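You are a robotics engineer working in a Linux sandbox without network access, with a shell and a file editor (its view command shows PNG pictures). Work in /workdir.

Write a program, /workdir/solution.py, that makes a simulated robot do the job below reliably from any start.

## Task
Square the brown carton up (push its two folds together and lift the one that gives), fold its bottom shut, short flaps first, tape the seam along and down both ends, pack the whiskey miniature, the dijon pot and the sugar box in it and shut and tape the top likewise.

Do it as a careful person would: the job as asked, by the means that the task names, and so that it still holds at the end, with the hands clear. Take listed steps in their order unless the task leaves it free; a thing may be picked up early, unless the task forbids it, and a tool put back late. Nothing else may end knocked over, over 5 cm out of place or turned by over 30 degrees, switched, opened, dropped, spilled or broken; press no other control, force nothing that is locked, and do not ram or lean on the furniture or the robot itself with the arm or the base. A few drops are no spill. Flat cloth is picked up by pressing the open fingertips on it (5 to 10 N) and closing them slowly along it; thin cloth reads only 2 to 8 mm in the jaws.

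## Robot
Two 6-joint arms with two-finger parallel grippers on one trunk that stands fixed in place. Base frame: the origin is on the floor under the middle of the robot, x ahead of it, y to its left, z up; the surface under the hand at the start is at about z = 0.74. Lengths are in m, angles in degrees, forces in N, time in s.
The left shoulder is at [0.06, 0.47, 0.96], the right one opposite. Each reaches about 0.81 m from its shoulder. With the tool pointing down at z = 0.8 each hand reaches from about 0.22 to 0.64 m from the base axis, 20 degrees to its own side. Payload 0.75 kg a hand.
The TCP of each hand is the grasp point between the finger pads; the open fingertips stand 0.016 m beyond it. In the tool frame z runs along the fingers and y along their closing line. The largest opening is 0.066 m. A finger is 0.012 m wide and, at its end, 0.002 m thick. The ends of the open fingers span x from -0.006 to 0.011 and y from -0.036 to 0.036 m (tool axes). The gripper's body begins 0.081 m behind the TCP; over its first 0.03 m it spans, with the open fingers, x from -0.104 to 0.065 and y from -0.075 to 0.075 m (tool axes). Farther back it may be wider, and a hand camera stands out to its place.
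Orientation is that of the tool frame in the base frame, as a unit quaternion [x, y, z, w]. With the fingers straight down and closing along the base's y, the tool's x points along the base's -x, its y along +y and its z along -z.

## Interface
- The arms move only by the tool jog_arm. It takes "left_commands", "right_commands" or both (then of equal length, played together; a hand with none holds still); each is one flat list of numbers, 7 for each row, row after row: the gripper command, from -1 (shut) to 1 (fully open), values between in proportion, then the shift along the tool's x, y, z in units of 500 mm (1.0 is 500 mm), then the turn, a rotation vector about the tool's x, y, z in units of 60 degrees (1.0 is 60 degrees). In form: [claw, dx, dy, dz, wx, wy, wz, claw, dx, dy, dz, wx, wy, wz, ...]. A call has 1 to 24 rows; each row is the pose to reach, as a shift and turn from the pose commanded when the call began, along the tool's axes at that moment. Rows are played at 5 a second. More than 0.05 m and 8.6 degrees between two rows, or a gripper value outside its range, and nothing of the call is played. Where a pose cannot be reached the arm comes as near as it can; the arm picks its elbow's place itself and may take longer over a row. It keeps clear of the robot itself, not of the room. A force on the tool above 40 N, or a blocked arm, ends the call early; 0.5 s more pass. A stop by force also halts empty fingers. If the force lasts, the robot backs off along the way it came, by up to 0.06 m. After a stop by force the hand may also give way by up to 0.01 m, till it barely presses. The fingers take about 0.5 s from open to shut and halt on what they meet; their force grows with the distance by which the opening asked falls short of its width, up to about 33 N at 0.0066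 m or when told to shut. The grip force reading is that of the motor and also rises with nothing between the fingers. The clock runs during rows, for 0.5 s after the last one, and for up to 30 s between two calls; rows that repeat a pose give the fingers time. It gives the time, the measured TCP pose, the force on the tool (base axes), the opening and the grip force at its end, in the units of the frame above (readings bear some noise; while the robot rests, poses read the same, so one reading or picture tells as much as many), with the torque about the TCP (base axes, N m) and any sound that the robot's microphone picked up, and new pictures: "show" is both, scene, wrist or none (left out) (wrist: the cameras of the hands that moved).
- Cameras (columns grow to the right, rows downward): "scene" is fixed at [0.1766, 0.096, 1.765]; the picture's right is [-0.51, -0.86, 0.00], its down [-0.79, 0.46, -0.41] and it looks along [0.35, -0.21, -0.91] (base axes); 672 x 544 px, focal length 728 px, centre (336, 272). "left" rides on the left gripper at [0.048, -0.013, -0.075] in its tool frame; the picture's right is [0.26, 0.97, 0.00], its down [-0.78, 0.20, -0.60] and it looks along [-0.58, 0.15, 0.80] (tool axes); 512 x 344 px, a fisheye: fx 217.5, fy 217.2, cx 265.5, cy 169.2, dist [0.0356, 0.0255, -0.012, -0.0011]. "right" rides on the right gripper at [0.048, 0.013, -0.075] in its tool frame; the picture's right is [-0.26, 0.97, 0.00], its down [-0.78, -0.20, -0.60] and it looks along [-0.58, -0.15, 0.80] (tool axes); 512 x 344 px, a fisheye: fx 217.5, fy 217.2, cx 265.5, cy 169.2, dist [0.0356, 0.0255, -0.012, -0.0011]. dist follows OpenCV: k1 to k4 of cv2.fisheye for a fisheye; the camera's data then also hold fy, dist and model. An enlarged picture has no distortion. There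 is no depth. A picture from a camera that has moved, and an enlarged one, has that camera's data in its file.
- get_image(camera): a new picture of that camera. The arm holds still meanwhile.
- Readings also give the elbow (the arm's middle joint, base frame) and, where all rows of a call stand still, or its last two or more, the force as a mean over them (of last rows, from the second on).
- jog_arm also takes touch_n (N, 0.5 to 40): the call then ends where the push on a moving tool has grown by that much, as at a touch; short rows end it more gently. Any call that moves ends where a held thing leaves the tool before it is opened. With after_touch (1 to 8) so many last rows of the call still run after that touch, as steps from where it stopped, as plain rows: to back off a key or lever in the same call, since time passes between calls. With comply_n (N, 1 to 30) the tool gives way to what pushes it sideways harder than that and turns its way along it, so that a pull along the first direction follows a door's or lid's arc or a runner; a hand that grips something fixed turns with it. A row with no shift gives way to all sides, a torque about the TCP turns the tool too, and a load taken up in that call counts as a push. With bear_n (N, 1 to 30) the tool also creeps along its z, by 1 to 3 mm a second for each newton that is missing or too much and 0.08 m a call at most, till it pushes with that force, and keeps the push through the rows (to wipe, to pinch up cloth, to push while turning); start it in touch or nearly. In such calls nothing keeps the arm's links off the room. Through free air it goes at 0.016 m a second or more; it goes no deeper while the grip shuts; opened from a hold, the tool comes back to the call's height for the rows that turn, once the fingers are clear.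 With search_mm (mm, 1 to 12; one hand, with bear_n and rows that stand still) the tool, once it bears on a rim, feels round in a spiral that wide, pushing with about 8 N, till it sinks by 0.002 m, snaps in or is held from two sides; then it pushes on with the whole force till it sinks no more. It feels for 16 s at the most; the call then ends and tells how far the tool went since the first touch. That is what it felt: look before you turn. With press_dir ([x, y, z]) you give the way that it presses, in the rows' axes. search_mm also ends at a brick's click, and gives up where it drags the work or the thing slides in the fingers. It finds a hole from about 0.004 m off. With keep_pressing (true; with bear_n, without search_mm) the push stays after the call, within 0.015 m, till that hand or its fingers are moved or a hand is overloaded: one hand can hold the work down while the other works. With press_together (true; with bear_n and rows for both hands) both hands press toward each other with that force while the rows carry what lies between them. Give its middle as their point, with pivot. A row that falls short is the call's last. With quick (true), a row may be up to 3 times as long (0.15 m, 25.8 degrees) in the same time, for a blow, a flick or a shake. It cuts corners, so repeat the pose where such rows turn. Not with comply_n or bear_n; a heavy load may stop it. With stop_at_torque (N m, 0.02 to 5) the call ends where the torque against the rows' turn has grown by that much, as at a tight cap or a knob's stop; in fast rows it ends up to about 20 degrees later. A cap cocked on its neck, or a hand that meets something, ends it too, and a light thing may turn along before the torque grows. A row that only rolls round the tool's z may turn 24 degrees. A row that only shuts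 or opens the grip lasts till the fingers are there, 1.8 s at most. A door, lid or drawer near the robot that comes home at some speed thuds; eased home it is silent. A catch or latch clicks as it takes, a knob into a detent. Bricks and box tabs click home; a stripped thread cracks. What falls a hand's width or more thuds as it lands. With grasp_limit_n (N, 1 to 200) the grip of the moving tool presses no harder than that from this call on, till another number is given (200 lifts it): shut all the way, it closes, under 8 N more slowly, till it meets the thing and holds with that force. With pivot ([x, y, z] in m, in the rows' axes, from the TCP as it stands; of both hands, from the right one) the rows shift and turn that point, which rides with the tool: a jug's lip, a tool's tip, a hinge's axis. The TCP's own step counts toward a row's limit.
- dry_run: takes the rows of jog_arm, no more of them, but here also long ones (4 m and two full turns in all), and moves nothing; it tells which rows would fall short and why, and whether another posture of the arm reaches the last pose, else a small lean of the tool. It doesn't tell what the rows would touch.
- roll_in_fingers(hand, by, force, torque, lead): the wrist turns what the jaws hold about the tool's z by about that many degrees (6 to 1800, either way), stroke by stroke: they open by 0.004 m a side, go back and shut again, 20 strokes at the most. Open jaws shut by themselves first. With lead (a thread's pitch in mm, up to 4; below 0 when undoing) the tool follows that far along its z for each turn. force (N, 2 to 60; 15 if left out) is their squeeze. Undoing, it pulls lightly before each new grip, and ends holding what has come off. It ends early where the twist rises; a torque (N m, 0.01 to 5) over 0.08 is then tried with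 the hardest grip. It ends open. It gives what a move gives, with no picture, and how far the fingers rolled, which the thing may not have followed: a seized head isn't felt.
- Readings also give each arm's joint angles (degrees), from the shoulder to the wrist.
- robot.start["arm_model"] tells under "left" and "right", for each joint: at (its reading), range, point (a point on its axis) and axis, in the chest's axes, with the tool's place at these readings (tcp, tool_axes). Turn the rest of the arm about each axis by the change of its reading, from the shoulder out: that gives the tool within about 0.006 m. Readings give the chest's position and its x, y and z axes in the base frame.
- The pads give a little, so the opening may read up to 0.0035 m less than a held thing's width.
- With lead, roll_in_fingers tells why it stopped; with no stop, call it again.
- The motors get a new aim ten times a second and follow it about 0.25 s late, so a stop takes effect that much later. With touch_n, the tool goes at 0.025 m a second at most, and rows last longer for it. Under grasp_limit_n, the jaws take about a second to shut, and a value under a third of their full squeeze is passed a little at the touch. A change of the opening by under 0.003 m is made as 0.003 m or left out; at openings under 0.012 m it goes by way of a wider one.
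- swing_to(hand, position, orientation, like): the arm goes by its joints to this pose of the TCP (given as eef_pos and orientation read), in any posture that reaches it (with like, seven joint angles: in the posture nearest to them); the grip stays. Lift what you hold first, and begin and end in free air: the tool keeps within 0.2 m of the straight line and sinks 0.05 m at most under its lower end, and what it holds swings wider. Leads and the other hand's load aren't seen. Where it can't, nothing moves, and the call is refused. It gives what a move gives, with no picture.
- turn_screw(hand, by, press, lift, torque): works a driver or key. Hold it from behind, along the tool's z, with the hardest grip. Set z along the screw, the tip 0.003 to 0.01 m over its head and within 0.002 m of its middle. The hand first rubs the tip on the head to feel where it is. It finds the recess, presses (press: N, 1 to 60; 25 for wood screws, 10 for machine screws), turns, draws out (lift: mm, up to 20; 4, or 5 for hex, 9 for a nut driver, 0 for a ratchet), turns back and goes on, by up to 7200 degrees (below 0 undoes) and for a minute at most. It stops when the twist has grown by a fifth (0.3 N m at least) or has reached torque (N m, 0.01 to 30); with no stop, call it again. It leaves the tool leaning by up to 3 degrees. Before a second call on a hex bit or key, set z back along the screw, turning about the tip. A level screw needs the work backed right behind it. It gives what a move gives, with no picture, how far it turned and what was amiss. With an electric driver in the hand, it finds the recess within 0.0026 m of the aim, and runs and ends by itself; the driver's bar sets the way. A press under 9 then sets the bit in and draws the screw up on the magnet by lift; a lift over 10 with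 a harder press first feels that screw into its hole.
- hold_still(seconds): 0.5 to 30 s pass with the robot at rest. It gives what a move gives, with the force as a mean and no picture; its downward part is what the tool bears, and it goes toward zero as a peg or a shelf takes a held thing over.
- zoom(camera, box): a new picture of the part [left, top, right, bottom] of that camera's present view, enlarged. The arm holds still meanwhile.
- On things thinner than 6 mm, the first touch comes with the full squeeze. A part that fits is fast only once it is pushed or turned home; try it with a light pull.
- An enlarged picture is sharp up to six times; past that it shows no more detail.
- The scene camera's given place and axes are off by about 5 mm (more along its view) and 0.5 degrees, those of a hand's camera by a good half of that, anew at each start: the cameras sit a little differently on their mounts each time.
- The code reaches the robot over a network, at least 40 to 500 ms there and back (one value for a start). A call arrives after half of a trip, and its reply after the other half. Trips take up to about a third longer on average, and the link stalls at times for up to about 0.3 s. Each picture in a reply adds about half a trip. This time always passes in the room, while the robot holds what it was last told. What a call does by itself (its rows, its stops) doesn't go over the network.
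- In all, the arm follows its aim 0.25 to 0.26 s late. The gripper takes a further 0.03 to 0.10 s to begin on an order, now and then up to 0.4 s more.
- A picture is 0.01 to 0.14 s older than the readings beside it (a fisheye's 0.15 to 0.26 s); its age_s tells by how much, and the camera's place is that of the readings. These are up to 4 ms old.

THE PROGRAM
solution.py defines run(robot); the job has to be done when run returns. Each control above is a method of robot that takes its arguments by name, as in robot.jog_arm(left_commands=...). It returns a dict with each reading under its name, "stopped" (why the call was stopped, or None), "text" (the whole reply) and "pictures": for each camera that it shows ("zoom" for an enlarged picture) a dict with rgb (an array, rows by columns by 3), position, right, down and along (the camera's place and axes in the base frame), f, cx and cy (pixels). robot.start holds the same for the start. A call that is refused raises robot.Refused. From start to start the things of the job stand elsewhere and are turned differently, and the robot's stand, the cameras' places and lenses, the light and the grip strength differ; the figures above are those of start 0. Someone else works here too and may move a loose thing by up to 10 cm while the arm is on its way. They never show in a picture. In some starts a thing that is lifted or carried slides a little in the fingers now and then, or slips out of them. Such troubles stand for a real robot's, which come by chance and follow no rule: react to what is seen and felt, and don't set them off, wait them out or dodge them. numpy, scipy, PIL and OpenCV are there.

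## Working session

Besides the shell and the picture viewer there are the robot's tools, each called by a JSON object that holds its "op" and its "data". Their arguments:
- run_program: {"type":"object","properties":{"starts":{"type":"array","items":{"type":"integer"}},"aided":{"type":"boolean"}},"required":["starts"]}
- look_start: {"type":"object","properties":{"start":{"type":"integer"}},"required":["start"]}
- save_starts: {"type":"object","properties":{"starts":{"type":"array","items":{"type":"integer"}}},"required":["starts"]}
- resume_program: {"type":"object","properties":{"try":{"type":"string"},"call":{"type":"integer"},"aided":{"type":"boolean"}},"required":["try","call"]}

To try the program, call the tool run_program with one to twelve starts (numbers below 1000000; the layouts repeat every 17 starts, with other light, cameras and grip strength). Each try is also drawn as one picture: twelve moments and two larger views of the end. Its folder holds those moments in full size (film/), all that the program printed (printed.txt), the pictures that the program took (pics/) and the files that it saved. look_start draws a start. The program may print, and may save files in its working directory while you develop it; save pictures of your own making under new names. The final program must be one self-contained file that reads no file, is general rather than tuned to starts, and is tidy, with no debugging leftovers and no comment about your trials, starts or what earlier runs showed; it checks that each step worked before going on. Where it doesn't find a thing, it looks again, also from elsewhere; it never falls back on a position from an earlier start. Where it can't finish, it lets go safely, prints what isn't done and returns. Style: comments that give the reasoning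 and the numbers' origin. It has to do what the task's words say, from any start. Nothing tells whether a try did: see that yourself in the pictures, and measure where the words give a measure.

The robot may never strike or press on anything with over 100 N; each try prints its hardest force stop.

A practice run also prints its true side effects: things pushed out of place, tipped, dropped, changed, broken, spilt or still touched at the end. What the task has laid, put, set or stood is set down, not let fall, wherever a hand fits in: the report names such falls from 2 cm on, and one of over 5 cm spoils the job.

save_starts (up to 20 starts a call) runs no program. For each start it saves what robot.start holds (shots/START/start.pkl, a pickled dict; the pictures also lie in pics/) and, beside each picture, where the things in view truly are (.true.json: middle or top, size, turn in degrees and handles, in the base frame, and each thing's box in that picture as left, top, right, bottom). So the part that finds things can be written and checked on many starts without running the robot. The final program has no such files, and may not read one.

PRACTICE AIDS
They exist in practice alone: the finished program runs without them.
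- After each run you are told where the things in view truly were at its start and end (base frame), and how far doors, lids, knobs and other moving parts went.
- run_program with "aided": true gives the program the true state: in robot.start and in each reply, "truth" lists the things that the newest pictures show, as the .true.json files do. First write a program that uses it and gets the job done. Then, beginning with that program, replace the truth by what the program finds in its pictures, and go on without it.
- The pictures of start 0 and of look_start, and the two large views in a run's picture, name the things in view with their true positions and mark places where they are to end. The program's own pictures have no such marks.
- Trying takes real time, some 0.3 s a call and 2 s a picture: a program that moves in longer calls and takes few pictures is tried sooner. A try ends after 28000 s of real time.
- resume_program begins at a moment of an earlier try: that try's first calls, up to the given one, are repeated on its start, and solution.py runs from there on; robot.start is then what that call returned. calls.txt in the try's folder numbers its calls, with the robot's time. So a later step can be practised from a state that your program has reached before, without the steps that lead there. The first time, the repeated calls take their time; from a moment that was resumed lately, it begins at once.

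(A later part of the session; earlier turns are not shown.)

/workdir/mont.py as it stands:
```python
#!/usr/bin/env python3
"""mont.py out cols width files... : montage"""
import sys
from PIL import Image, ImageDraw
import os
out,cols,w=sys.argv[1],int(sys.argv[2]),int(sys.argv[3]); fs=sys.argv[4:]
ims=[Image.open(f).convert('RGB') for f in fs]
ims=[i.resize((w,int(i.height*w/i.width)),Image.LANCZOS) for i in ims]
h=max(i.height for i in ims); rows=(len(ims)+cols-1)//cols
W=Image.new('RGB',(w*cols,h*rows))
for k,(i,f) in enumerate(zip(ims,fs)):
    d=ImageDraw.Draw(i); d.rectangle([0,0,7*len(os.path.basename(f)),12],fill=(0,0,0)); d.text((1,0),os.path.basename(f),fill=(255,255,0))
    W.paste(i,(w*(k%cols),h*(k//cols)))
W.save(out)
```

View /workdir/v/a.png

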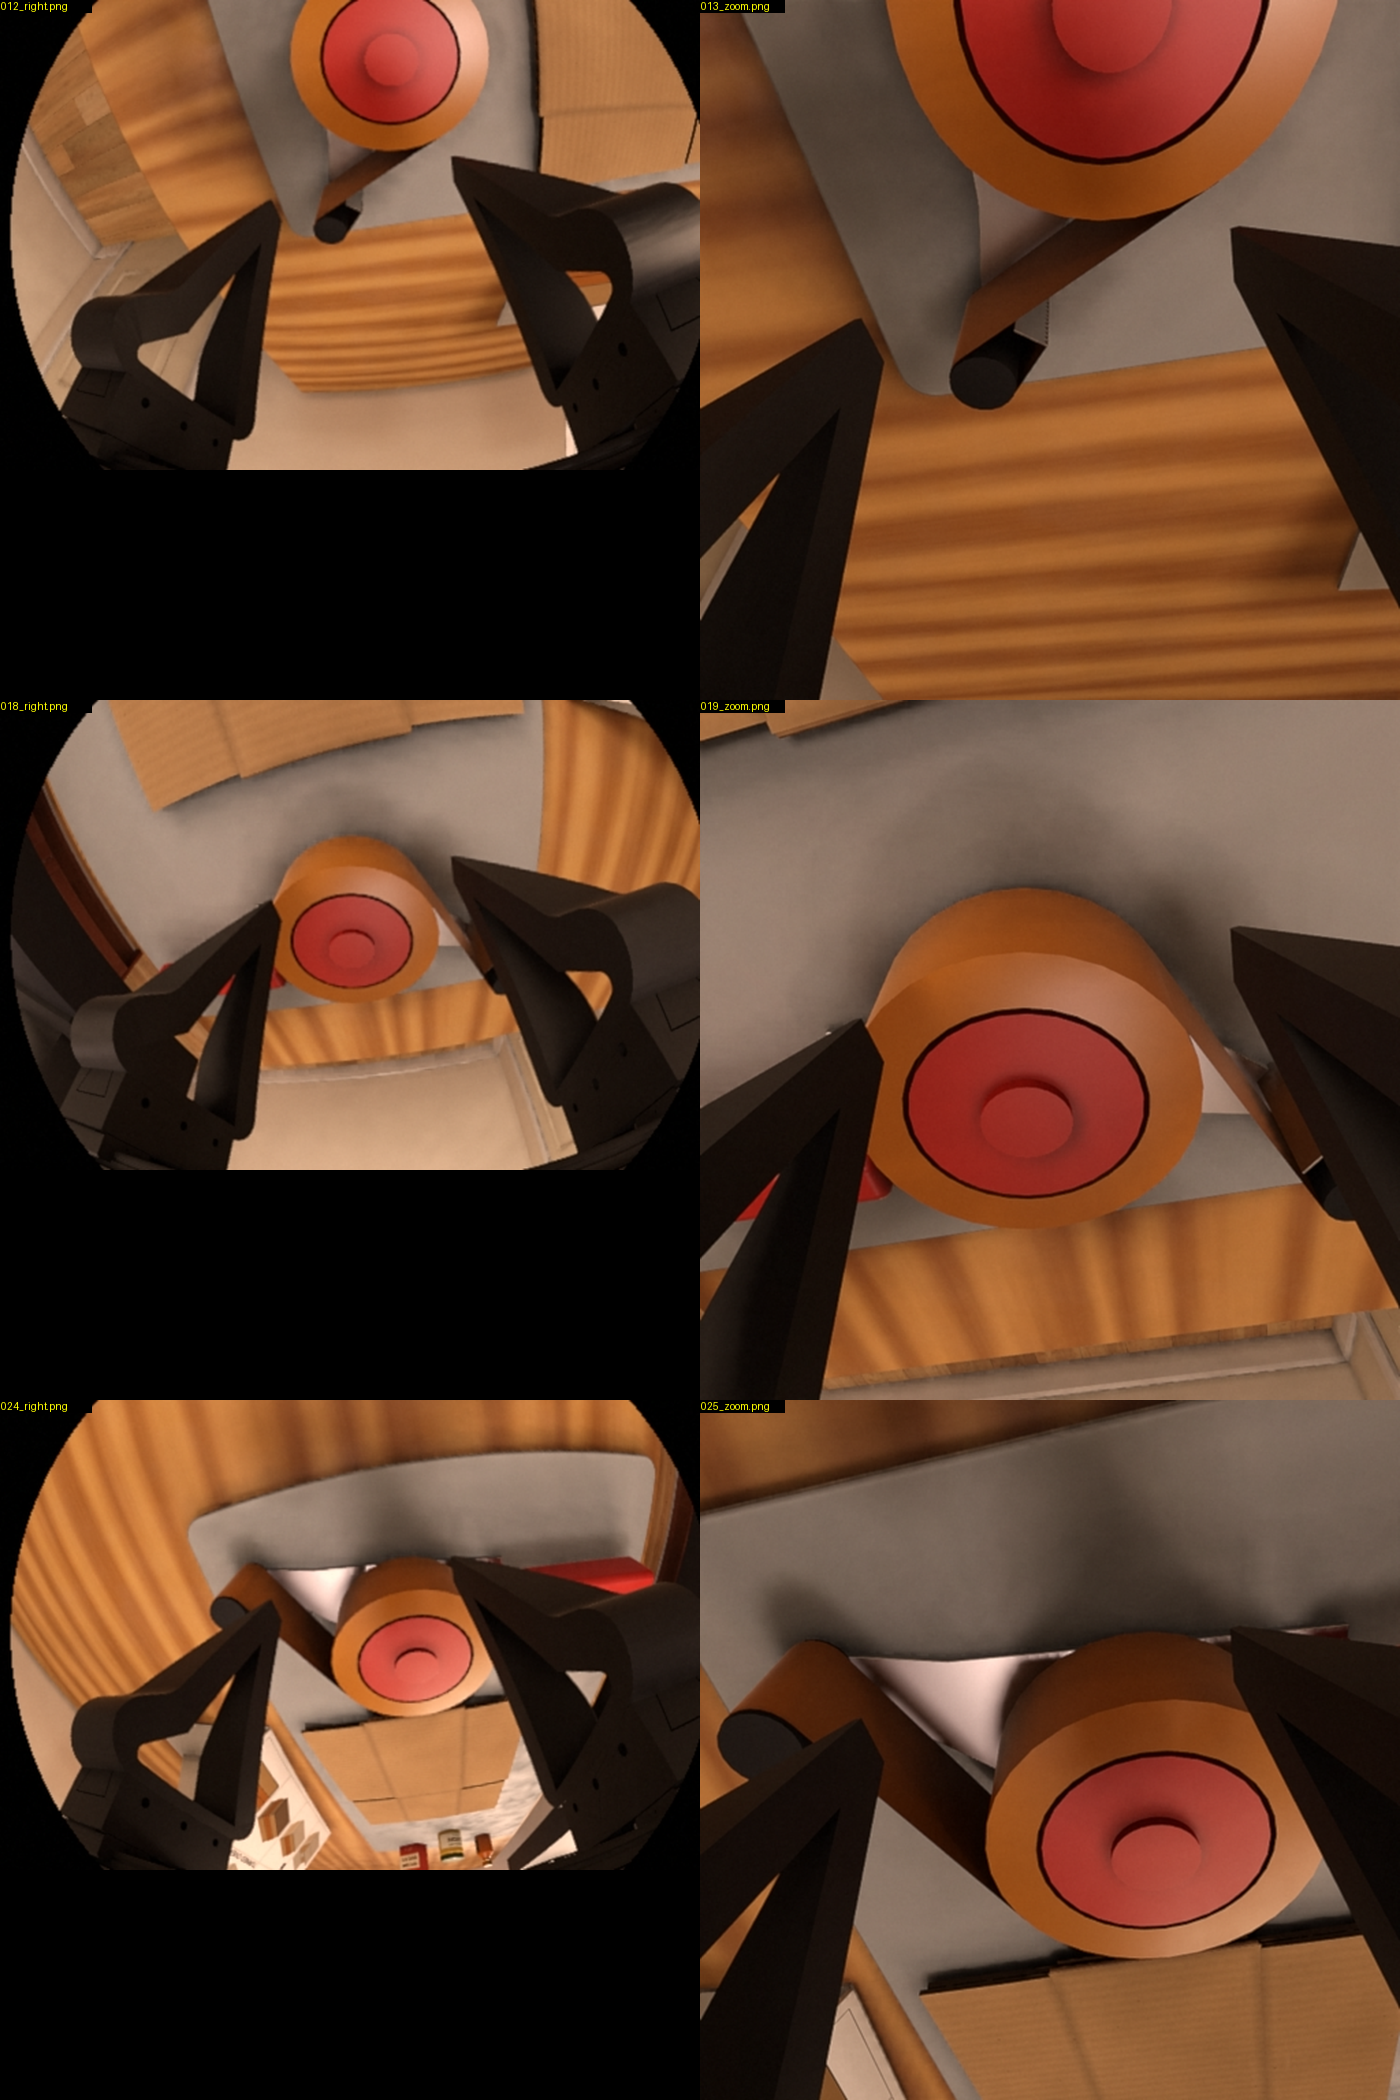

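```bash
mkdir -p /workdir/dev; cd /workdir; cat > dev/base.py <<'EOF'
import os, sys, time, json, pickle
import numpy as np, cv2
from scipy.spatial.transform import Rotation as Rot
np.set_printoptions(precision=4, suppress=True, linewidth=170)
X,Y,Z=np.eye(3)
def unit(v):
    v=np.asarray(v,float); return v/np.linalg.norm(v)
def pose(p,R=np.eye(3)):
    T=np.eye(4); T[:3,:3]=R; T[:3,3]=p; return T
def rot(axis,deg):
    return Rot.from_rotvec(unit(axis)*np.radians(deg)).as_matrix()
def inv(T):
    return pose(-T[:3,:3].T@T[:3,3],T[:3,:3].T)
def aim(z,y):
    """tool axes: fingers along z, closing line as near to y as can be"""
    z=unit(z); x=unit(np.cross(y,z)); return np.column_stack([x,np.cross(z,x),z])
def shift(T,d):
    return pose(T[:3,3]+np.asarray(d,float),T[:3,:3])
def about(T,point,axis,deg):
    R=rot(axis,deg); return pose(point+R@(T[:3,3]-point),R@T[:3,:3])
def rv(R): return np.degrees(Rot.from_matrix(R).as_rotvec())
def blend(A,B,t):
    return pose(A[:3,3]+(B[:3,3]-A[:3,3])*t, A[:3,:3]@Rot.from_rotvec(np.radians(rv(A[:3,:3].T@B[:3,:3]))*t).as_matrix())
def gap(A,B):
    return np.linalg.norm(A[:3,3]-B[:3,3]), np.linalg.norm(rv(A[:3,:3].T@B[:3,:3]))
DOWN=aim(-Z,Y)
SIDES=('left','right')
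class Bot:
    def __init__(s,robot,cmd=None,grip=None):
        s.r=robot; s.last=robot.start; s.n=0
        s.cmd=cmd or {h:s.at(h) for h in SIDES}
        s.grip=grip or {h:float(np.clip(s.last[h+'_opening']/0.033-1,-1,1)) for h in SIDES}
        s.truth={}
        s.note(robot.start)
    def note(s,r):
        if 'left_eef_pos' in r: s.last=r
        s.fresh={t['name'].replace('brown carton ',''):t for t in r.get('truth',[])}
        s.truth.update(s.fresh)
        return r
    def call(s,name,**kw):
        s.n+=1
        return s.note(getattr(s.r,name)(**kw))
    def at(s,h):
        return pose(s.last[h+'_eef_pos'],Rot.from_quat(s.last[h+'_orientation']).as_matrix())
    def force(s,h): return np.array(s.last[h+'_force'])
    def opening(s,h): return s.last[h+'_opening']
    def joints(s,h): return np.array(s.last[h+'_joint angles'])
    def swing(s,h,T,like=None):
        kw={} if like is None else dict(like=[float(v) for v in like])
        r=s.call('swing_to',hand=h,position=T[:3,3].tolist(),orientation=Rot.from_matrix(T[:3,:3]).as_quat().tolist(),**kw)
        s.cmd[h]=T.copy(); return r
    def go(s,left=None,right=None,gl=None,gr=None,step=0.03,turn=7.0,hold=0,**kw):
        way={h:([w] if isinstance(w,np.ndarray) and w.ndim==2 else list(w)) for h,w in (('left',left),('right',right)) if w is not None}
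        for h,g in (('left',gl),('right',gr)):
            if g is not None:
                s.grip[h]=g; way.setdefault(h,[s.cmd[h]])
        n=max(len(w) for w in way.values())
        for h in way: way[h]=[s.cmd[h]]+way[h]+[way[h][-1]]*(n-len(way[h]))
        rows={h:[] for h in way}
        for i in range(n):
            k=1
            for h,w in way.items():
                d,a=gap(w[i],w[i+1]); k=max(k,int(np.ceil(d/step-1e-6)),int(np.ceil(a/turn-1e-6)))
            for h,w in way.items(): rows[h]+=[blend(w[i],w[i+1],(j+1)/k) for j in range(k)]
        for h in rows: rows[h]+=[rows[h][-1]]*hold
        N=len(next(iter(rows.values()))); show=kw.pop('show',None)
        parts=int(np.ceil(N/24)); size=int(np.ceil(N/parts))
        for a in range(0,N,size):
            args=dict(kw); lag={h:(s.cmd[h][:3,3]-s.at(h)[:3,3], s.cmd[h][:3,:3]@s.at(h)[:3,:3].T) for h in rows}
            for h in rows:
                flat=[]
                for T in rows[h][a:a+size]:
                    D=inv(s.cmd[h])@T
                    flat+=[s.grip[h],*(D[:3,3]/0.5),*(rv(D[:3,:3])/60)]
                args[h+'_commands']=[float(v) for v in flat]
            if show and a+size>=N: args['show']=show
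            r=s.call('jog_arm',**args)
            if r['stopped']:
                print('  stopped:',r['stopped'])
                for h in rows:
                    m=s.at(h); s.cmd[h]=pose(m[:3,3]+lag[h][0],lag[h][1]@m[:3,:3])
                return r
            extra=[l for l in r['text'].split('\n') if not l.startswith(('left_','right_','time_s','chest','left joints allow','right joints allow'))]
            if extra: print('  >>',extra)
            for h in rows: s.cmd[h]=rows[h][min(N,a+size)-1]
        return r
    def show(s,h,tag=''):
        m=s.at(h); c=s.cmd[h]
        print(f'{tag} t={s.last["time_s"]} {h[0]} p={m[:3,3]} err={1000*(m[:3,3]-c[:3,3]).round(4)} rot={rv(m[:3,:3]@c[:3,:3].T).round(1)} F={s.force(h)} open={s.opening(h)} q={s.joints(h)[[0,1,3,4,5,6]]}')
    def pic(s,cam='scene'):
        return s.call('get_image',camera=cam)['pictures'][cam]
    def zoom(s,Xw,half,cam='scene'):
        p=s.scene0; u=project(p,Xw); h=half*p['f']/np.linalg.norm(np.asarray(Xw)-p['position'])
        return s.call('zoom',camera=cam,box=[float(max(0,u[0]-h*1.235)),float(max(0,u[1]-h)),float(min(672,u[0]+h*1.235)),float(min(544,u[1]+h))])['pictures']['zoom']
    def angles(s):
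        return {k.replace(' flap','').replace(' bottom','B').replace(' top','T').replace(' wall','W'):t['now'] for k,t in s.fresh.items() if 'now' in t}
    def save(s,tag):
        pickle.dump(dict(cmd=s.cmd,grip=s.grip,truth=s.truth,scene0=getattr(s,'scene0',None),mem=getattr(s,'mem',None)),open(f'/workdir/state/{tag}.pkl','wb'))
        print('SAVED',tag,'at t',s.last['time_s'])
def project(p,P):
    d=np.asarray(P,float)-p['position']; x,y,z=d@p['right'],d@p['down'],d@p['along']
    if p.get('model')=='fisheye':
        r=np.hypot(x,y); th=np.arctan2(r,z); k=p['dist']
        s=th*(1+k[0]*th**2+k[1]*th**4+k[2]*th**6+k[3]*th**8)/np.maximum(r,1e-9)
        return np.stack([p['cx']+p['f']*x*s,p['cy']+p['fy']*y*s],-1)
    return np.stack([p['cx']+p['f']*x/z,p['cy']+p['f']*y/z],-1)
def start(robot,tag=None):
    if tag is None:
        b=Bot(robot); b.scene0={k:v for k,v in robot.start['pictures']['scene'].items() if k!='rgb'}; return b
    d=pickle.load(open(f'/workdir/state/{tag}.pkl','rb'))
    b=Bot(robot,d['cmd'],d['grip']); t=b.truth; b.truth=d['truth']; b.truth.update(t); b.scene0=d['scene0']; b.mem=d.get('mem'); return b
EOF
mkdir -p state
cat > solution.py <<'EOF'
import sys; sys.path.insert(0,'/workdir/dev')
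from base import *
def run(robot):
    b=start(robot)
    b.swing('right',pose([0.35,-0.3,0.95],DOWN)); b.show('right')
    h='right'
    for p in [[0.35,-0.3,0.85],[0.45,-0.3,0.85],[0.35,-0.3,0.85],[0.35,-0.2,0.85],[0.35,-0.3,0.85],[0.35,-0.3,0.80],[0.35,-0.3,0.85],[0.35,-0.3,0.853],[0.35,-0.3,0.856],[0.35,-0.3,0.85],[0.353,-0.3,0.85],[0.356,-0.3,0.85],[0.36,-0.3,0.85],[0.36,-0.297,0.85],[0.36,-0.294,0.85],[0.35,-0.32,0.80]]:
        b.go(right=pose(p,DOWN),gr=-1); b.show(h,str(p))
    r=b.go(right=pose([0.35,-0.32,0.74],DOWN),touch_n=5); b.show(h,'touch'); print(r['text'])
    r=b.go(right=b.cmd[h],hold=2); b.show(h,'hold')
    r=b.go(right=shift(b.cmd[h],[0,0,0.05])); b.show(h,'up')
    r=b.go(right=shift(b.cmd[h],[0,0,-0.04])); b.show(h,'dn')
    for i in range(8):
        r=b.go(right=shift(b.cmd[h],[0,0,-0.005]),hold=2); b.show(h,'dn')
    r=b.go(right=shift(b.cmd[h],[0,0,0.1])); b.show(h,'up')
    r=b.go(right=pose([0.75,-0.1,0.9],DOWN)); b.show(h,'far'); print(r['text'])
    r=b.go(right=pose([0.35,-0.3,0.9],DOWN)); b.show(h,'back')
    r=b.go(right=pose([0.35,-0.3,0.9],rot(Z,100)@DOWN)); b.show(h,'turn')
EOF
```

```text
(no output)
```

{"op": "run_program", "data": {"starts": [5], "aided": true}}

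```text
start 5: the program ran to its end; ended at 47 s after 33 calls; force stops 2, the hardest at 44 N; side effects: none; picture: runs/005_start5/film.png
truly, at the start (base frame, m): brown carton middle [0.472, -0.029, 0.754], turned -90.0 degrees; whiskey miniature middle [0.428, 0.197, 0.792], turned 85.0 degrees; brown carton inside top [0.428, -0.029, 0.825], turned -90.0 degrees; dijon pot middle [0.527, 0.25, 0.785], turned -83.0 degrees; sugar box middle [0.621, 0.118, 0.791], turned 100.0 degrees; brown carton back bottom flap middle [0.385, -0.169, 0.763], turned to 0.0 degrees (shut 90.0, open 0.0); brown carton front bottom flap middle [0.386, -0.029, 0.754], turned to 0.0 degrees (shut 90.0, open 0.0); brown carton left bottom flap middle [0.39, 0.001, 0.76], turned to 0.0 degrees (shut 90.0, open 0.0); brown carton back wall middle [0.472, -0.169, 0.763], turned to 178.0 degrees (shut 90.0, open 0.0); brown carton left wall middle [0.472, 0.001, 0.76], turned to 2.0 degrees (shut 90.0, open 0.0); grey packing board middle [0.497, -0.1, 0.746], turned -90.0 degrees; brown carton back top flap middle [0.558, -0.17, 0.763], turned to 0.0 degrees (shut 90.0, open 0.0); brown carton left top flap middle [0.555, 0.0, 0.76], turned to 0.0 degrees (shut 90.0, open 0.0); brown carton front top flap middle [0.559, -0.03, 0.754], turned to 0.0 degrees (shut 90.0, open 0.0)
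truly, at the end (base frame, m): brown carton middle [0.472, -0.029, 0.754], turned -90.0 degrees; whiskey miniature middle [0.428, 0.197, 0.792], turned 85.0 degrees; brown carton inside top [0.428, -0.029, 0.825], turned -90.0 degrees; dijon pot middle [0.527, 0.25, 0.785], turned -83.0 degrees; sugar box middle [0.621, 0.118, 0.791], turned 100.0 degrees; brown carton right bottom flap middle [0.389, -0.199, 0.756], turned to -0.0 degrees (shut 90.0, open 0.0); brown carton back bottom flap middle [0.385, -0.169, 0.763], turned to 0.0 degrees (shut 90.0, open 0.0); red tape gun middle [0.494, -0.414, 0.781], turned 0.0 degrees; brown carton left bottom flap middle [0.39, 0.001, 0.76], turned to 0.0 degrees (shut 90.0, open 0.0); brown carton right wall middle [0.471, -0.2, 0.756], turned to 2.0 degrees (shut 90.0, open 0.0); brown carton left wall middle [0.472, 0.001, 0.76], turned to 2.0 degrees (shut 90.0, open 0.0); brown carton front bottom flap middle [0.386, -0.029, 0.754], turned to 0.0 degrees (shut 90.0, open 0.0); brown carton back wall middle [0.472, -0.169, 0.763], turned to 178.0 degrees (shut 90.0, open 0.0); brown carton left top flap middle [0.555, 0.0, 0.76], turned to 0.0 degrees (shut 90.0, open 0.0); brown carton front top flap middle [0.559, -0.03, 0.754], turned to 0.0 degrees (shut 90.0, open 0.0); brown carton right top flap middle [0.554, -0.2, 0.756], turned to -0.0 degrees (shut 90.0, open 0.0)
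truly, parts that move: brown carton back bottom flap turns from 90 (shut) to 0 (open) degrees: 0 at the start, 0 to 0 on the way, 0 at the end; brown carton front bottom flap turns from 90 (shut) to 0 (open) degrees: 0 at the start, 0 to 0 on the way, 0 at the end; brown carton left bottom flap turns from 90 (shut) to 0 (open) degrees: 0 at the start, 0 to 0 on the way, 0 at the end; brown carton back wall turns from 90 (shut) to 0 (open) degrees: 178 at the start, 178 to 178 on the way, 178 at the end; brown carton left wall turns from 90 (shut) to 0 (open) degrees: 2 at the start, 2 to 2 on the way, 2 at the end; brown carton back top flap turns from 90 (shut) to 0 (open) degrees: 0 at the start, 0 to 0 on the way, 0 at the end; brown carton left top flap turns from 90 (shut) to 0 (open) degrees: 0 at the start, 0 to 0 on the way, 0 at the end; brown carton front top flap turns from 90 (shut) to 0 (open) degrees: 0 at the start, 0 to 0 on the way, 0 at the end
] err=[ 3.2  3.4 16.5] rot=[ 0.1 -0.1  0. ] F=[-2.4 -1.3 10.6] open=0.0002 q=[ 27.5  21.2 125.7   0.2  32.7  27.4]
  >> ['stops so far: 1, the hardest at 44 N']
dn t=34.0 r p=[ 0.3524 -0.3177  0.7673] err=[ 3.4  3.4 21.2] rot=[ 0.1 -0.1  0. ] F=[-10.   -6.6  27.7] open=0.0002 q=[ 27.5  21.2 125.7   0.2  32.6  27.4]
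  stopped: stopped in row 3 (right hand): the force on the tool passed its limit at 42 N (the readings are from after the stop); the commanded pose is now the measured one
dn t=35.1 r p=[ 0.3522 -0.3177  0.7676] err=[ 3.4  3.4 21.2] rot=[ 0.1 -0.1  0. ] F=[2.1 1.2 7.3] open=0.0002 q=[ 27.5  21.1 125.7   0.1  32.6  27.5]
  >> ['stops so far: 2, the hardest at 44 N']
up t=36.5 r p=[ 0.3479 -0.32    0.8579] err=[-0.9  1.1 11.5] rot=[-0.5  0.8  0. ] F=[-0.9 -0.9 -7.1] open=0.0 q=[ 27.5   7.2 122.8   0.1  50.6  27.6]
  >> ['right hand out of reach, approached as far as the arm can: row 10 (row 10: the arm is stretched; short by 0.026 m and 0.0 degrees)', 'stops so far: 2, the hardest at 44 N']
far t=39.2 r p=[ 0.5818 -0.1927  0.9017] err=[-168.2  -92.7    1.7] rot=[ 0.5 -0.8 -0.1] F=[-13.5  -7.3  -1. ] open=0.0 q=[28.  61.2 19.4  0.1 98.5 28.1]
time_s: 39.2
left_eef_pos: [0.3469, 0.2336, 1.0381]
left_orientation: [0.001, 1.0, 0.004, -0.003]
left_force: [0.8, -0.2, 0.3]
left_torque: [-0.02, 0.0, -0.01]
left_opening: 0.066
left_gripper_force: 0.1
left_joint angles: [39.5, 2.9, 0.0, 90.7, -0.1, 87.0, 39.4]
left_elbow: [0.1169, 0.423, 1.2571]
right_eef_pos: [0.5818, -0.1927, 0.9017]
right_orientation: [0.001, 1.0, 0.004, 0.007]
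right_force: [-13.5, -7.3, -1.0]
right_torque: [0.14, -0.26, 0.03]
right_opening: 0.0
right_gripper_force: 0.0
right_joint angles: [28.0, 61.2, 0.0, 19.4, 0.1, 98.5, 28.1]
right_elbow: [0.318, -0.3329, 1.0521]
right hand out of reach, approached as far as the arm can: row 10 (row 10: the arm is stretched; short by 0.026 m and 0.0 degrees)
right joints allow a turn about the tool's z of: [140.0, -200.0]
chest position: [-0.0, -0.0, 0.96]
chest axes: [[1.0, 0.0, 0.0], [0.0, 1.0, 0.0], [0.0, 0.0, 1.0]]
stops so far: 2, the hardest at 44 N
  >> ['stops so far: 2, the hardest at 44 N']
back t=43.1 r p=[ 0.1838 -0.3911  0.8982] err=[-166.2  -91.1   -1.8] rot=[ 0.6 -0.9 -0.2] F=[7.7 2.8 0.4] open=0.0 q=[ 32.5 -34.4 152.9   0.1  60.5  32.6]
  >> ['stops so far: 2, the hardest at 44 N']
turn t=46.8 r p=[ 0.1816 -0.3922  0.8978] err=[-168.4  -92.2   -2.2] rot=[ 0.3 -0.7 -0.1] F=[5.2 4.2 1.7] open=0.0 q=[ 32.9 -34.9 153.3  -0.2  60.8 -66.9]
```

```bash
cd /workdir; cat > last.sh <<'EOF'
#!/bin/bash
ls -d /workdir/runs/* | sort -V | tail -${1:-1}
EOF
chmod +x last.sh; grep -v -E '^(left_|right_|chest)' $(./last.sh)/printed.txt | cut -c1-220
```

```text
 t=1.7 r p=[ 0.3495 -0.2995  0.9402] err=[-0.5  0.5 -9.8] rot=[-1.1  1.6  0. ] F=[9.2 5.7 1.5] open=0.066 q=[ 30.6   1.5 111.8  -0.1  68.8  30.5]
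[0.35, -0.3, 0.85] t=3.2 r p=[ 0.3495 -0.2997  0.8506] err=[-0.5  0.3  0.6] rot=[-0.2  0.2 -0.1] F=[3.1 1.7 3.9] open=0.0 q=[ 30.5   9.6 121.   -0.1  49.6  30.6]
[0.45, -0.3, 0.85] t=4.7 r p=[ 0.4428 -0.3005  0.8447] err=[-7.2 -0.5 -5.3] rot=[-0.3  0.7  0.1] F=[-10.2  -3.7   1.1] open=0.0 q=[ 23.9  23.2 100.8  -0.1  56.8  23.9]
[0.35, -0.3, 0.85] t=6.2 r p=[ 0.3477 -0.3008  0.838 ] err=[ -2.3  -0.8 -12. ] rot=[-1.1  1.7 -0.1] F=[ 7.9  3.9 -2.5] open=0.0 q=[ 30.5  11.9 120.8  -0.1  49.3  30.5]
[0.35, -0.2, 0.85] t=7.6 r p=[ 0.3456 -0.2056  0.8452] err=[-4.4 -5.6 -4.8] rot=[-0.5  0.5  0. ] F=[-7.3 -7.3 -0.2] open=0.0 q=[ 42.8  18.6 108.4   0.   53.8  42.8]
[0.35, -0.3, 0.85] t=9.0 r p=[ 0.3454 -0.299   0.8394] err=[ -4.6   1.  -10.6] rot=[-1.   1.7  0. ] F=[ 8.1  5.3 -2.8] open=0.0 q=[ 31.   11.6 121.   -0.1  49.5  30.9]
[0.35, -0.3, 0.8] t=10.1 r p=[ 0.3495 -0.2985  0.7994] err=[-0.5  1.5 -0.6] rot=[-0.2  0.2  0. ] F=[2.5 2.5 3.8] open=0.0 q=[ 30.7  17.1 123.   -0.1  40.2  30.7]
[0.35, -0.3, 0.85] t=11.5 r p=[ 0.3426 -0.3045  0.8356] err=[ -7.4  -4.5 -14.4] rot=[-1.3  1.9  0. ] F=[-2.5  0.  -6. ] open=0.0 q=[ 30.4  11.5 122.1  -0.1  48.7  30.4]
[0.35, -0.3, 0.853] t=12.3 r p=[ 0.3434 -0.3044  0.8385] err=[ -6.6  -4.4 -14.5] rot=[-1.1  1.9  0. ] F=[-1.2 -0.4 -6.5] open=0.0 q=[ 30.4  11.2 121.7  -0.1  49.4  30.4]
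[0.35, -0.3, 0.856] t=13.2 r p=[ 0.343  -0.3043  0.8421] err=[ -7.   -4.3 -13.9] rot=[-1.1  1.9  0. ] F=[-1.7  0.4 -7.6] open=0.0 q=[ 30.4  10.8 121.6  -0.1  50.   30.4]
[0.35, -0.3, 0.85] t=14.1 r p=[ 0.345  -0.3032  0.8423] err=[-5.  -3.2 -7.7] rot=[-1.   1.5  0. ] F=[-0.4 -0.4 -1.6] open=0.0 q=[ 30.4  10.8 121.5  -0.1  49.5  30.4]
[0.353, -0.3, 0.85] t=14.9 r p=[ 0.3459 -0.3033  0.8421] err=[-7.1 -3.3 -7.9] rot=[-0.9  1.3  0. ] F=[-5.6 -2.7 -0.6] open=0.0 q=[ 30.3  10.7 121.5  -0.1  49.4  30.2]
[0.356, -0.3, 0.85] t=15.8 r p=[ 0.3508 -0.3021  0.8449] err=[-5.2 -2.1 -5.1] rot=[-0.5  0.7  0.1] F=[-8.4 -3.3  0. ] open=0.0 q=[ 30.1  10.7 120.8  -0.1  49.3  30. ]
[0.36, -0.3, 0.85] t=16.6 r p=[ 0.3553 -0.3023  0.8457] err=[-4.7 -2.3 -4.3] rot=[-0.3  0.5  0.1] F=[-9.6 -3.5 -0.5] open=0.0 q=[ 29.7  11.1 120.1  -0.1  49.5  29.6]
[0.36, -0.297, 0.85] t=17.5 r p=[ 0.3565 -0.3005  0.8463] err=[-3.5 -3.5 -3.7] rot=[-0.3  0.5  0. ] F=[-7.8 -5.4 -0.1] open=0.0 q=[ 29.8  11.3 119.6  -0.1  49.7  29.7]
[0.36, -0.294, 0.85] t=18.4 r p=[ 0.3568 -0.2971  0.8464] err=[-3.2 -3.1 -3.6] rot=[-0.3  0.5  0. ] F=[-8.  -5.4  0.3] open=0.0 q=[ 30.3  11.6 119.2  -0.1  50.   30.3]
[0.35, -0.32, 0.8] t=19.4 r p=[ 0.3503 -0.3177  0.8017] err=[0.3 2.3 1.7] rot=[-0.2  0.2  0. ] F=[1.4 2.1 4.2] open=0.0 q=[ 27.7  15.6 125.   -0.1  39.8  27.7]
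  stopped: stopped in row 2 (right hand): the force on the tool changed by as much as was asked; the commanded pose now lies on the row's line, as far along as the tool got
touch t=21.9 r p=[ 0.3487 -0.3187  0.7673] err=[0.3 2.3 1.7] rot=[-0.2  0.2  0. ] F=[-1.4 -1.2  1.6] open=0.0 q=[ 27.6  21.  126.    0.   33.2  27.6]
time_s: 21.9
right joints allow a turn about the tool's z of: [140.0, -200.0]
stopped in row 2 (right hand): the force on the tool changed by as much as was asked; the commanded pose now lies on the row's line, as far along as the tool got
hold t=23.1 r p=[ 0.3486 -0.3187  0.7673] err=[0.2 2.3 1.7] rot=[-0.2  0.3  0. ] F=[-2.1 -0.4 -0.6] open=0.0 q=[ 27.6  21.  125.9   0.1  33.3  27.6]
up t=24.1 r p=[ 0.3443 -0.321   0.8093] err=[-4.1  0.  -6.3] rot=[-0.8  1.6  0. ] F=[-1.5 -1.1 -6.3] open=0.0 q=[ 27.6  14.1 125.1   0.1  42.4  27.5]
dn t=25.2 r p=[ 0.3516 -0.3172  0.7841] err=[3.2 3.8 8.5] rot=[ 0.1 -0.2 -0. ] F=[3.6 1.  4.6] open=0.0 q=[ 27.6  18.4 125.4   0.1  35.9  27.6]
dn t=26.4 r p=[ 0.3514 -0.3172  0.7779] err=[3.  3.8 7.3] rot=[ 0.  -0.1 -0. ] F=[1.  0.9 4.2] open=0.0 q=[ 27.6  19.4 125.5   0.1  34.8  27.6]
dn t=27.7 r p=[ 0.351  -0.3175  0.7729] err=[2.6 3.5 7.3] rot=[ 0. -0.  0.] F=[-0.4  0.5  4.2] open=0.0 q=[ 27.6  20.3 125.5   0.1  34.1  27.6]
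dn t=28.9 r p=[ 0.3514 -0.3173  0.7673] err=[3.  3.7 6.7] rot=[ 0.  -0.1 -0. ] F=[0.2 0.7 8.9] open=0.0 q=[ 27.6  21.2 125.6   0.1  33.   27.6]
dn t=30.2 r p=[ 0.3517 -0.3174  0.767 ] err=[ 3.3  3.6 11.4] rot=[ 0.1 -0.2 -0. ] F=[-2.9 -3.3 25.6] open=0.0 q=[ 27.6  21.2 125.6   0.1  32.8  27.6]
  stopped: stopped in row 3 (right hand): the force on the tool passed its limit at 44 N (the readings are from after the stop); the commanded pose is now the measured one
dn t=31.5 r p=[ 0.3523 -0.3175  0.7675] err=[ 3.3  3.6 11.4] rot=[ 0.1 -0.2 -0. ] F=[-5.2 -3.2 21.5] open=0.002 q=[ 27.5  21.2 125.7   0.1  32.6  27.5]
  >> ['stops so far: 1, the hardest at 44 N']
dn t=32.7 r p=[ 0.3522 -0.3177  0.7676] err=[ 3.2  3.4 16.5] rot=[ 0.1 -0.1  0. ] F=[-2.4 -1.3 10.6] open=0.0002 q=[ 27.5  21.2 125.7   0.2  32.7  27.4]
  >> ['stops so far: 1, the hardest at 44 N']
dn t=34.0 r p=[ 0.3524 -0.3177  0.7673] err=[ 3.4  3.4 21.2] rot=[ 0.1 -0.1  0. ] F=[-10.   -6.6  27.7] open=0.0002 q=[ 27.5  21.2 125.7   0.2  32.6  27.4]
  stopped: stopped in row 3 (right hand): the force on the tool passed its limit at 42 N (the readings are from after the stop); the commanded pose is now the measured one
dn t=35.1 r p=[ 0.3522 -0.3177  0.7676] err=[ 3.4  3.4 21.2] rot=[ 0.1 -0.1  0. ] F=[2.1 1.2 7.3] open=0.0002 q=[ 27.5  21.1 125.7   0.1  32.6  27.5]
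  >> ['stops so far: 2, the hardest at 44 N']
up t=36.5 r p=[ 0.3479 -0.32    0.8579] err=[-0.9  1.1 11.5] rot=[-0.5  0.8  0. ] F=[-0.9 -0.9 -7.1] open=0.0 q=[ 27.5   7.2 122.8   0.1  50.6  27.6]
  >> ['right hand out of reach, approached as far as the arm can: row 10 (row 10: the arm is stretched; short by 0.026 m and 0.0 degrees)', 'stops so far: 2, the hardest at 44 N']
far t=39.2 r p=[ 0.5818 -0.1927  0.9017] err=[-168.2  -92.7    1.7] rot=[ 0.5 -0.8 -0.1] F=[-13.5  -7.3  -1. ] open=0.0 q=[28.  61.2 19.4  0.1 98.5 28.1]
time_s: 39.2
right hand out of reach, approached as far as the arm can: row 10 (row 10: the arm is stretched; short by 0.026 m and 0.0 degrees)
right joints allow a turn about the tool's z of: [140.0, -200.0]
stops so far: 2, the hardest at 44 N
  >> ['stops so far: 2, the hardest at 44 N']
back t=43.1 r p=[ 0.1838 -0.3911  0.8982] err=[-166.2  -91.1   -1.8] rot=[ 0.6 -0.9 -0.2] F=[7.7 2.8 0.4] open=0.0 q=[ 32.5 -34.4 152.9   0.1  60.5  32.6]
  >> ['stops so far: 2, the hardest at 44 N']
turn t=46.8 r p=[ 0.1816 -0.3922  0.8978] err=[-168.4  -92.2   -2.2] rot=[ 0.3 -0.7 -0.1] F=[5.2 4.2 1.7] open=0.0 q=[ 32.9 -34.9 153.3  -0.2  60.8 -66.9]
```

```bash
cd /workdir; python3 - <<'EOF'
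s=open('dev/base.py').read()
old=s[s.index("            if r['stopped']:"):s.index("        return r\n    def show")]
new='''            if r['stopped']:
                print('  stopped:',r['stopped'][:90])
                for h in rows:
                    m=s.at(h)
                    if "row's line" in r['stopped']:
                        i=a+int(re.search(r'row (\\d+)',r['stopped']).group(1))-1
                        A=rows[h][i-1] if i>a else s.cmd[h]; B=rows[h][i]; d=B[:3,3]-A[:3,3]
                        s.cmd[h]=blend(A,B,(m[:3,3]-A[:3,3])@d/(d@d)) if d@d>1e-10 else B
                    else: s.cmd[h]=m
                return r
            extra=[l for l in r['text'].split('\\n') if not l.startswith(('left_','right_','time_s','chest','left joints allow','right joints allow','stops so far'))]
            if extra: print('  >>',extra)
            for h in rows:
                s.cmd[h]=rows[h][min(N,a+size)-1]
                if h+' hand out of reach' in r['text']: s.cmd[h]=s.at(h)
'''
s=s.replace(old,new).replace('import os, sys,','import re, os, sys,')
s=s.replace("    def show(s,h","""    def settle(s,left=None,right=None,tol=0.0015,n=4,**kw):
        goal={h:T for h,T in (('left',left),('right',right)) if T is not None}
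        for i in range(n):
            way={}
            for h,T in goal.items():
                m=s.at(h); d,a=gap(m,T)
                if d>tol or a>1.0:
                    way[h]=pose(s.cmd[h][:3,3]+T[:3,3]-m[:3,3],T[:3,:3]@m[:3,:3].T@s.cmd[h][:3,:3])
            if not way: return
            if s.go(**way,**kw)['stopped']: return
    def reach(s,left=None,right=None,**kw):
        r=s.go(left=left,right=right,**kw)
        e=lambda w: None if w is None else (w if isinstance(w,np.ndarray) and w.ndim==2 else w[-1])
        if not r['stopped']: s.settle(e(left),e(right))
    def show(s,h""")
s=s.replace("p={m[:3,3]} err={1000*(m[:3,3]-c[:3,3]).round(4)} rot={rv(m[:3,:3]@c[:3,:3].T).round(1)} F={s.force(h)} open={s.opening(h)} q={s.joints(h)[[0,1,3,4,5,6]]}","p={m[:3,3].round(3)} e={(1000*(m[:3,3]-c[:3,3])).round(0)} F={s.force(h).round(0)} o={s.opening(h)}")
open('dev/base.py','w').write(s)
EOF
cat > solution.py <<'EOF'
import sys; sys.path.insert(0,'/workdir/dev')
from base import *
def run(robot):
    b=start(robot)
    c=np.array([0.472,-0.029,0.752])
    # closing line along x; camera side toward the carton
    RL=rot(X,-15)@aim(-Z,-X)
    RR=rot(X,15)@aim(-Z,X)
    print(RL[:,0],RR[:,0])
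    tip=lambda p,R: pose(np.asarray(p)-0.016*R[:,2],R)
    pl=c+[0,0.1+0.025,0]; pr=c+[0,-0.24-0.025,0]
    b.go(left=tip(pl+[0,0,0.2],RL),right=tip(pr+[0,0,0.2],RR))
    b.reach(left=tip(pl+[0,0,0.03],RL),right=tip(pr+[0,0,0.03],RR))
    for h in SIDES:
        b.go(**{h:shift(b.cmd[h],[0,0,-0.05])},touch_n=4); b.show(h,'touch')
    b.go(left=b.cmd['left'],right=b.cmd['right'],show='both'); print(b.angles())
    b.save('a')
EOF
```

```text
(no output)
```

{"op": "run_program", "data": {"starts": [5], "aided": true}}

```text
start 5: the program ran to its end; ended at 13 s after 9 calls; force stops 0; side effects: none; picture: runs/006_start5/film.png
truly, at the start (base frame, m): brown carton middle [0.472, -0.029, 0.754], turned -90.0 degrees; whiskey miniature middle [0.428, 0.197, 0.792], turned 85.0 degrees; brown carton inside top [0.428, -0.029, 0.825], turned -90.0 degrees; dijon pot middle [0.527, 0.25, 0.785], turned -83.0 degrees; sugar box middle [0.621, 0.118, 0.791], turned 100.0 degrees; brown carton back bottom flap middle [0.385, -0.169, 0.763], turned to 0.0 degrees (shut 90.0, open 0.0); brown carton front bottom flap middle [0.386, -0.029, 0.754], turned to 0.0 degrees (shut 90.0, open 0.0); brown carton left bottom flap middle [0.39, 0.001, 0.76], turned to 0.0 degrees (shut 90.0, open 0.0); brown carton back wall middle [0.472, -0.169, 0.763], turned to 178.0 degrees (shut 90.0, open 0.0); brown carton left wall middle [0.472, 0.001, 0.76], turned to 2.0 degrees (shut 90.0, open 0.0); grey packing board middle [0.497, -0.1, 0.746], turned -90.0 degrees; brown carton back top flap middle [0.558, -0.17, 0.763], turned to 0.0 degrees (shut 90.0, open 0.0); brown carton left top flap middle [0.555, 0.0, 0.76], turned to 0.0 degrees (shut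 90.0, open 0.0); brown carton front top flap middle [0.559, -0.03, 0.754], turned to 0.0 degrees (shut 90.0, open 0.0)
truly, at the end (base frame, m): brown carton middle [0.472, -0.029, 0.754], turned -90.0 degrees; whiskey miniature middle [0.428, 0.197, 0.792], turned 85.0 degrees; brown carton inside top [0.428, -0.029, 0.825], turned -90.0 degrees; dijon pot middle [0.527, 0.25, 0.785], turned -83.0 degrees; sugar box middle [0.621, 0.118, 0.791], turned 100.0 degrees; brown carton left wall middle [0.472, 0.001, 0.76], turned to 2.0 degrees (shut 90.0, open 0.0); red tape gun middle [0.494, -0.414, 0.781], turned 0.0 degrees; brown carton left bottom flap middle [0.39, 0.001, 0.76], turned to 0.0 degrees (shut 90.0, open 0.0); brown carton left top flap middle [0.555, 0.0, 0.76], turned to 0.0 degrees (shut 90.0, open 0.0); brown carton back wall middle [0.472, -0.169, 0.763], turned to 178.0 degrees (shut 90.0, open 0.0); brown carton right bottom flap middle [0.389, -0.199, 0.756], turned to -0.0 degrees (shut 90.0, open 0.0); brown carton right top flap middle [0.554, -0.2, 0.756], turned to -0.0 degrees (shut 90.0, open 0.0); brown carton front bottom flap middle [0.386, -0.029, 0.754], turned to 0.0 degrees (shut 90.0, open 0.0); brown carton front top flap middle [0.559, -0.03, 0.754], turned to 0.0 degrees (shut 90.0, open 0.0); brown carton back bottom flap middle [0.385, -0.169, 0.763], turned to 0.0 degrees (shut 90.0, open 0.0); brown carton back top flap middle [0.558, -0.17, 0.763], turned to 0.0 degrees (shut 90.0, open 0.0)
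truly, parts that move: brown carton back bottom flap turns from 90 (shut) to 0 (open) degrees: 0 at the start, 0 to 0 on the way, 0 at the end; brown carton front bottom flap turns from 90 (shut) to 0 (open) degrees: 0 at the start, 0 to 0 on the way, 0 at the end; brown carton left bottom flap turns from 90 (shut) to 0 (open) degrees: 0 at the start, 0 to 0 on the way, 0 at the end; brown carton back wall turns from 90 (shut) to 0 (open) degrees: 178 at the start, 178 to 178 on the way, 178 at the end; brown carton left wall turns from 90 (shut) to 0 (open) degrees: 2 at the start, 2 to 2 on the way, 2 at the end; brown carton back top flap turns from 90 (shut) to 0 (open) degrees: 0 at the start, 0 to 0 on the way, 0 at the end; brown carton left top flap turns from 90 (shut) to 0 (open) degrees: 0 at the start, 0 to 0 on the way, 0 at the end; brown carton front top flap turns from 90 (shut) to 0 (open) degrees: 0 at the start, 0 to 0 on the way, 0 at the end
[ 0.     -0.9659  0.2588] [0.     0.9659 0.2588]
  stopped: stopped in row 2 (left hand): the force on the tool changed by as much as was asked; the c
touch t=11.2 l p=[0.474 0.1   0.771] e=[ 4. -2.  0.] F=[-2.  2.  0.] o=0.066
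  stopped: stopped in row 1 (right hand): the force on the tool changed by as much as was asked; the 
touch t=12.4 r p=[ 0.47  -0.299  0.794] e=[-0.  4.  0.] F=[-0. -1. -2.] o=0.066
{'leftW': 2.0, 'leftB': 0.0, 'leftT': 0.0, 'backW': 178.0, 'rightB': -0.0, 'rightT': -0.0, 'frontB': 0.0, 'frontT': 0.0, 'backB': 0.0, 'backT': 0.0}
SAVED a at t 13.2
```

```bash
cd /workdir; cat > lastpics.sh <<'EOF'
#!/bin/bash
# lastpics.sh n cols width [pattern]
D=${RUN:-$(/workdir/last.sh)}
python3 /workdir/mont.py /workdir/v/a.png ${2:-3} ${3:-520} $(ls $D/pics/*.png | grep -E "${4:-.}" | tail -${1:-3})
tail -1 $D/calls.txt
EOF
chmod +x lastpics.sh; ./lastpics.sh 3
```

```text
9 13.2 s jog_arm
```

View /workdir/v/a.png

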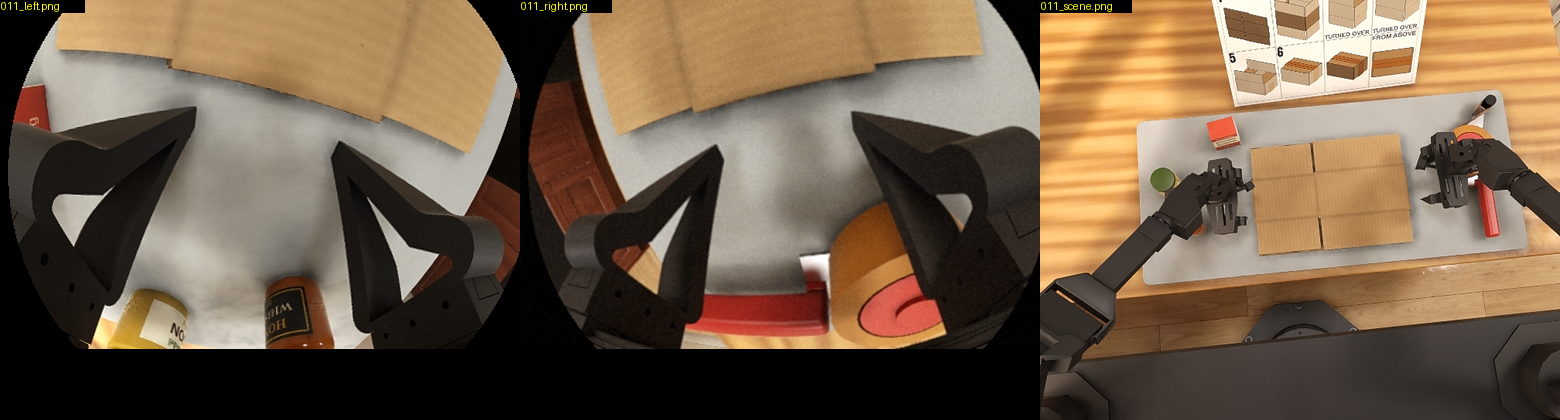

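```bash
cd /workdir; cat > solution.py <<'EOF'
import sys; sys.path.insert(0,'/workdir/dev')
from base import *
def run(robot):
    b=start(robot,'a')
    h='right'
    b.go(**{h:shift(b.cmd[h],[0,0,-0.01])})
    b.go(**{h:shift(b.cmd[h],[0,0,-0.05])},touch_n=6); b.show(h,'touch')
    b.go(left=shift(b.cmd['left'],[0,-0.02,0.003]),right=shift(b.cmd['right'],[0,0.015,0.003]),step=0.01)
    for i in range(4):
        b.go(left=shift(b.cmd['left'],[0,-0.003,0]),right=shift(b.cmd['right'],[0,0.004,0]),show='wrist' if i%2 else None)
        b.show('left');b.show('right'); print(b.angles().get('leftW'),b.truth['brown carton']['centre'])
    b.save('b')
EOF
```

```text
(no output)
```

{"op": "resume_program", "data": {"try": "006_start5", "call": 9, "aided": true}}

```text
start 5: the program ran to its end; ended at 21 s after 7 calls; force stops 0; side effects: parcel back is still touched; picture: runs/007_start5/film.png
truly, at the start (base frame, m): brown carton middle [0.472, -0.029, 0.754], turned -90.0 degrees; whiskey miniature middle [0.428, 0.197, 0.792], turned 85.0 degrees; brown carton inside top [0.428, -0.029, 0.825], turned -90.0 degrees; dijon pot middle [0.527, 0.25, 0.785], turned -83.0 degrees; sugar box middle [0.621, 0.118, 0.791], turned 100.0 degrees; brown carton back bottom flap middle [0.385, -0.169, 0.763], turned to 0.0 degrees (shut 90.0, open 0.0); brown carton front bottom flap middle [0.386, -0.029, 0.754], turned to 0.0 degrees (shut 90.0, open 0.0); brown carton left bottom flap middle [0.39, 0.001, 0.76], turned to 0.0 degrees (shut 90.0, open 0.0); brown carton back wall middle [0.472, -0.169, 0.763], turned to 178.0 degrees (shut 90.0, open 0.0); brown carton left wall middle [0.472, 0.001, 0.76], turned to 2.0 degrees (shut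 90.0, open 0.0); grey packing board middle [0.497, -0.1, 0.746], turned -90.0 degrees; brown carton back top flap middle [0.558, -0.17, 0.763], turned to 0.0 degrees (shut 90.0, open 0.0); brown carton left top flap middle [0.555, 0.0, 0.76], turned to 0.0 degrees (shut 90.0, open 0.0); brown carton front top flap middle [0.559, -0.03, 0.754], turned to 0.0 degrees (shut 90.0, open 0.0)
truly, at the end (base frame, m): whiskey miniature middle [0.428, 0.197, 0.792], turned 85.0 degrees; brown carton inside top [0.426, -0.019, 0.825], turned -89.0 degrees; dijon pot middle [0.527, 0.25, 0.785], turned -83.0 degrees; sugar box middle [0.621, 0.118, 0.791], turned 100.0 degrees; brown carton left wall middle [0.47, 0.012, 0.76], turned to 2.0 degrees (shut 90.0, open 0.0); brown carton left top flap middle [0.552, 0.013, 0.76], turned to 0.0 degrees (shut 90.0, open 0.0); brown carton left bottom flap middle [0.388, 0.011, 0.76], turned to 0.0 degrees (shut 90.0, open 0.0); brown carton back wall middle [0.472, -0.158, 0.763], turned to 178.0 degrees (shut 90.0, open 0.0); brown carton front top flap middle [0.557, -0.017, 0.754], turned to 0.0 degrees (shut 90.0, open 0.0); brown carton front bottom flap middle [0.384, -0.019, 0.754], turned to 0.0 degrees (shut 90.0, open 0.0); brown carton back top flap middle [0.559, -0.157, 0.763], turned to 0.0 degrees (shut 90.0, open 0.0); brown carton back bottom flap middle [0.386, -0.159, 0.763], turned to 0.0 degrees (shut 90.0, open 0.0); red tape gun middle [0.494, -0.414, 0.781], turned 0.0 degrees; grey packing board middle [0.497, -0.1, 0.746], turned -90.0 degrees; carton leaflet middle [0.804, -0.112, 0.873], turned -88.0 degrees
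truly, parts that move: brown carton back bottom flap turns from 90 (shut) to 0 (open) degrees: 0 at the start, 0 to 0 on the way, 0 at the end; brown carton front bottom flap turns from 90 (shut) to 0 (open) degrees: 0 at the start, 0 to 0 on the way, 0 at the end; brown carton left bottom flap turns from 90 (shut) to 0 (open) degrees: 0 at the start, 0 to 0 on the way, 0 at the end; brown carton back wall turns from 90 (shut) to 0 (open) degrees: 178 at the start, 178 to 178 on the way, 178 at the end; brown carton left wall turns from 90 (shut) to 0 (open) degrees: 2 at the start, 2 to 2 on the way, 2 at the end; brown carton back top flap turns from 90 (shut) to 0 (open) degrees: 0 at the start, 0 to 0 on the way, 0 at the end; brown carton left top flap turns from 90 (shut) to 0 (open) degrees: 0 at the start, 0 to 0 on the way, 0 at the end; brown carton front top flap turns from 90 (shut) to 0 (open) degrees: 0 at the start, 0 to 0 on the way, 0 at the end
  stopped: stopped in row 2 (right hand): the force on the tool changed by as much as was asked; the 
touch t=16.4 r p=[ 0.474 -0.298  0.768] e=[4. 5. 0.] F=[-4. -2.  1.] o=0.066
 t=18.5 l p=[0.475 0.078 0.78 ] e=[ 5. -1.  6.] F=[-12.  12.   2.] o=0.066
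 t=18.5 r p=[ 0.473 -0.282  0.771] e=[2. 2. 1.] F=[-8. -3.  0.] o=0.066
2.0 [0.472, -0.029, 0.754]
 t=19.3 l p=[0.476 0.075 0.781] e=[ 6. -1.  7.] F=[-13.  11.   1.] o=0.066
 t=19.3 r p=[ 0.474 -0.278  0.773] e=[3. 2. 2.] F=[-8. -3.  1.] o=0.066
2.0 [0.472, -0.029, 0.754]
 t=20.3 l p=[0.475 0.072 0.78 ] e=[ 6. -1.  6.] F=[-12.  11.   2.] o=0.066
 t=20.3 r p=[ 0.473 -0.273  0.774] e=[3. 2. 3.] F=[-10.  -3.   1.] o=0.066
2.0 [0.472, -0.029, 0.754]
 t=21.3 l p=[0.475 0.069 0.781] e=[ 5. -1.  6.] F=[-12.  12.   2.] o=0.066
 t=21.3 r p=[ 0.474 -0.269  0.775] e=[4. 2. 4.] F=[-11.  -4.   1.] o=0.066
2.0 [0.472, -0.029, 0.754]
SAVED b at t 21.3
```

```bash
cd /workdir; ./lastpics.sh 4 2 512
```

```text
16 21.3 s jog_arm
```

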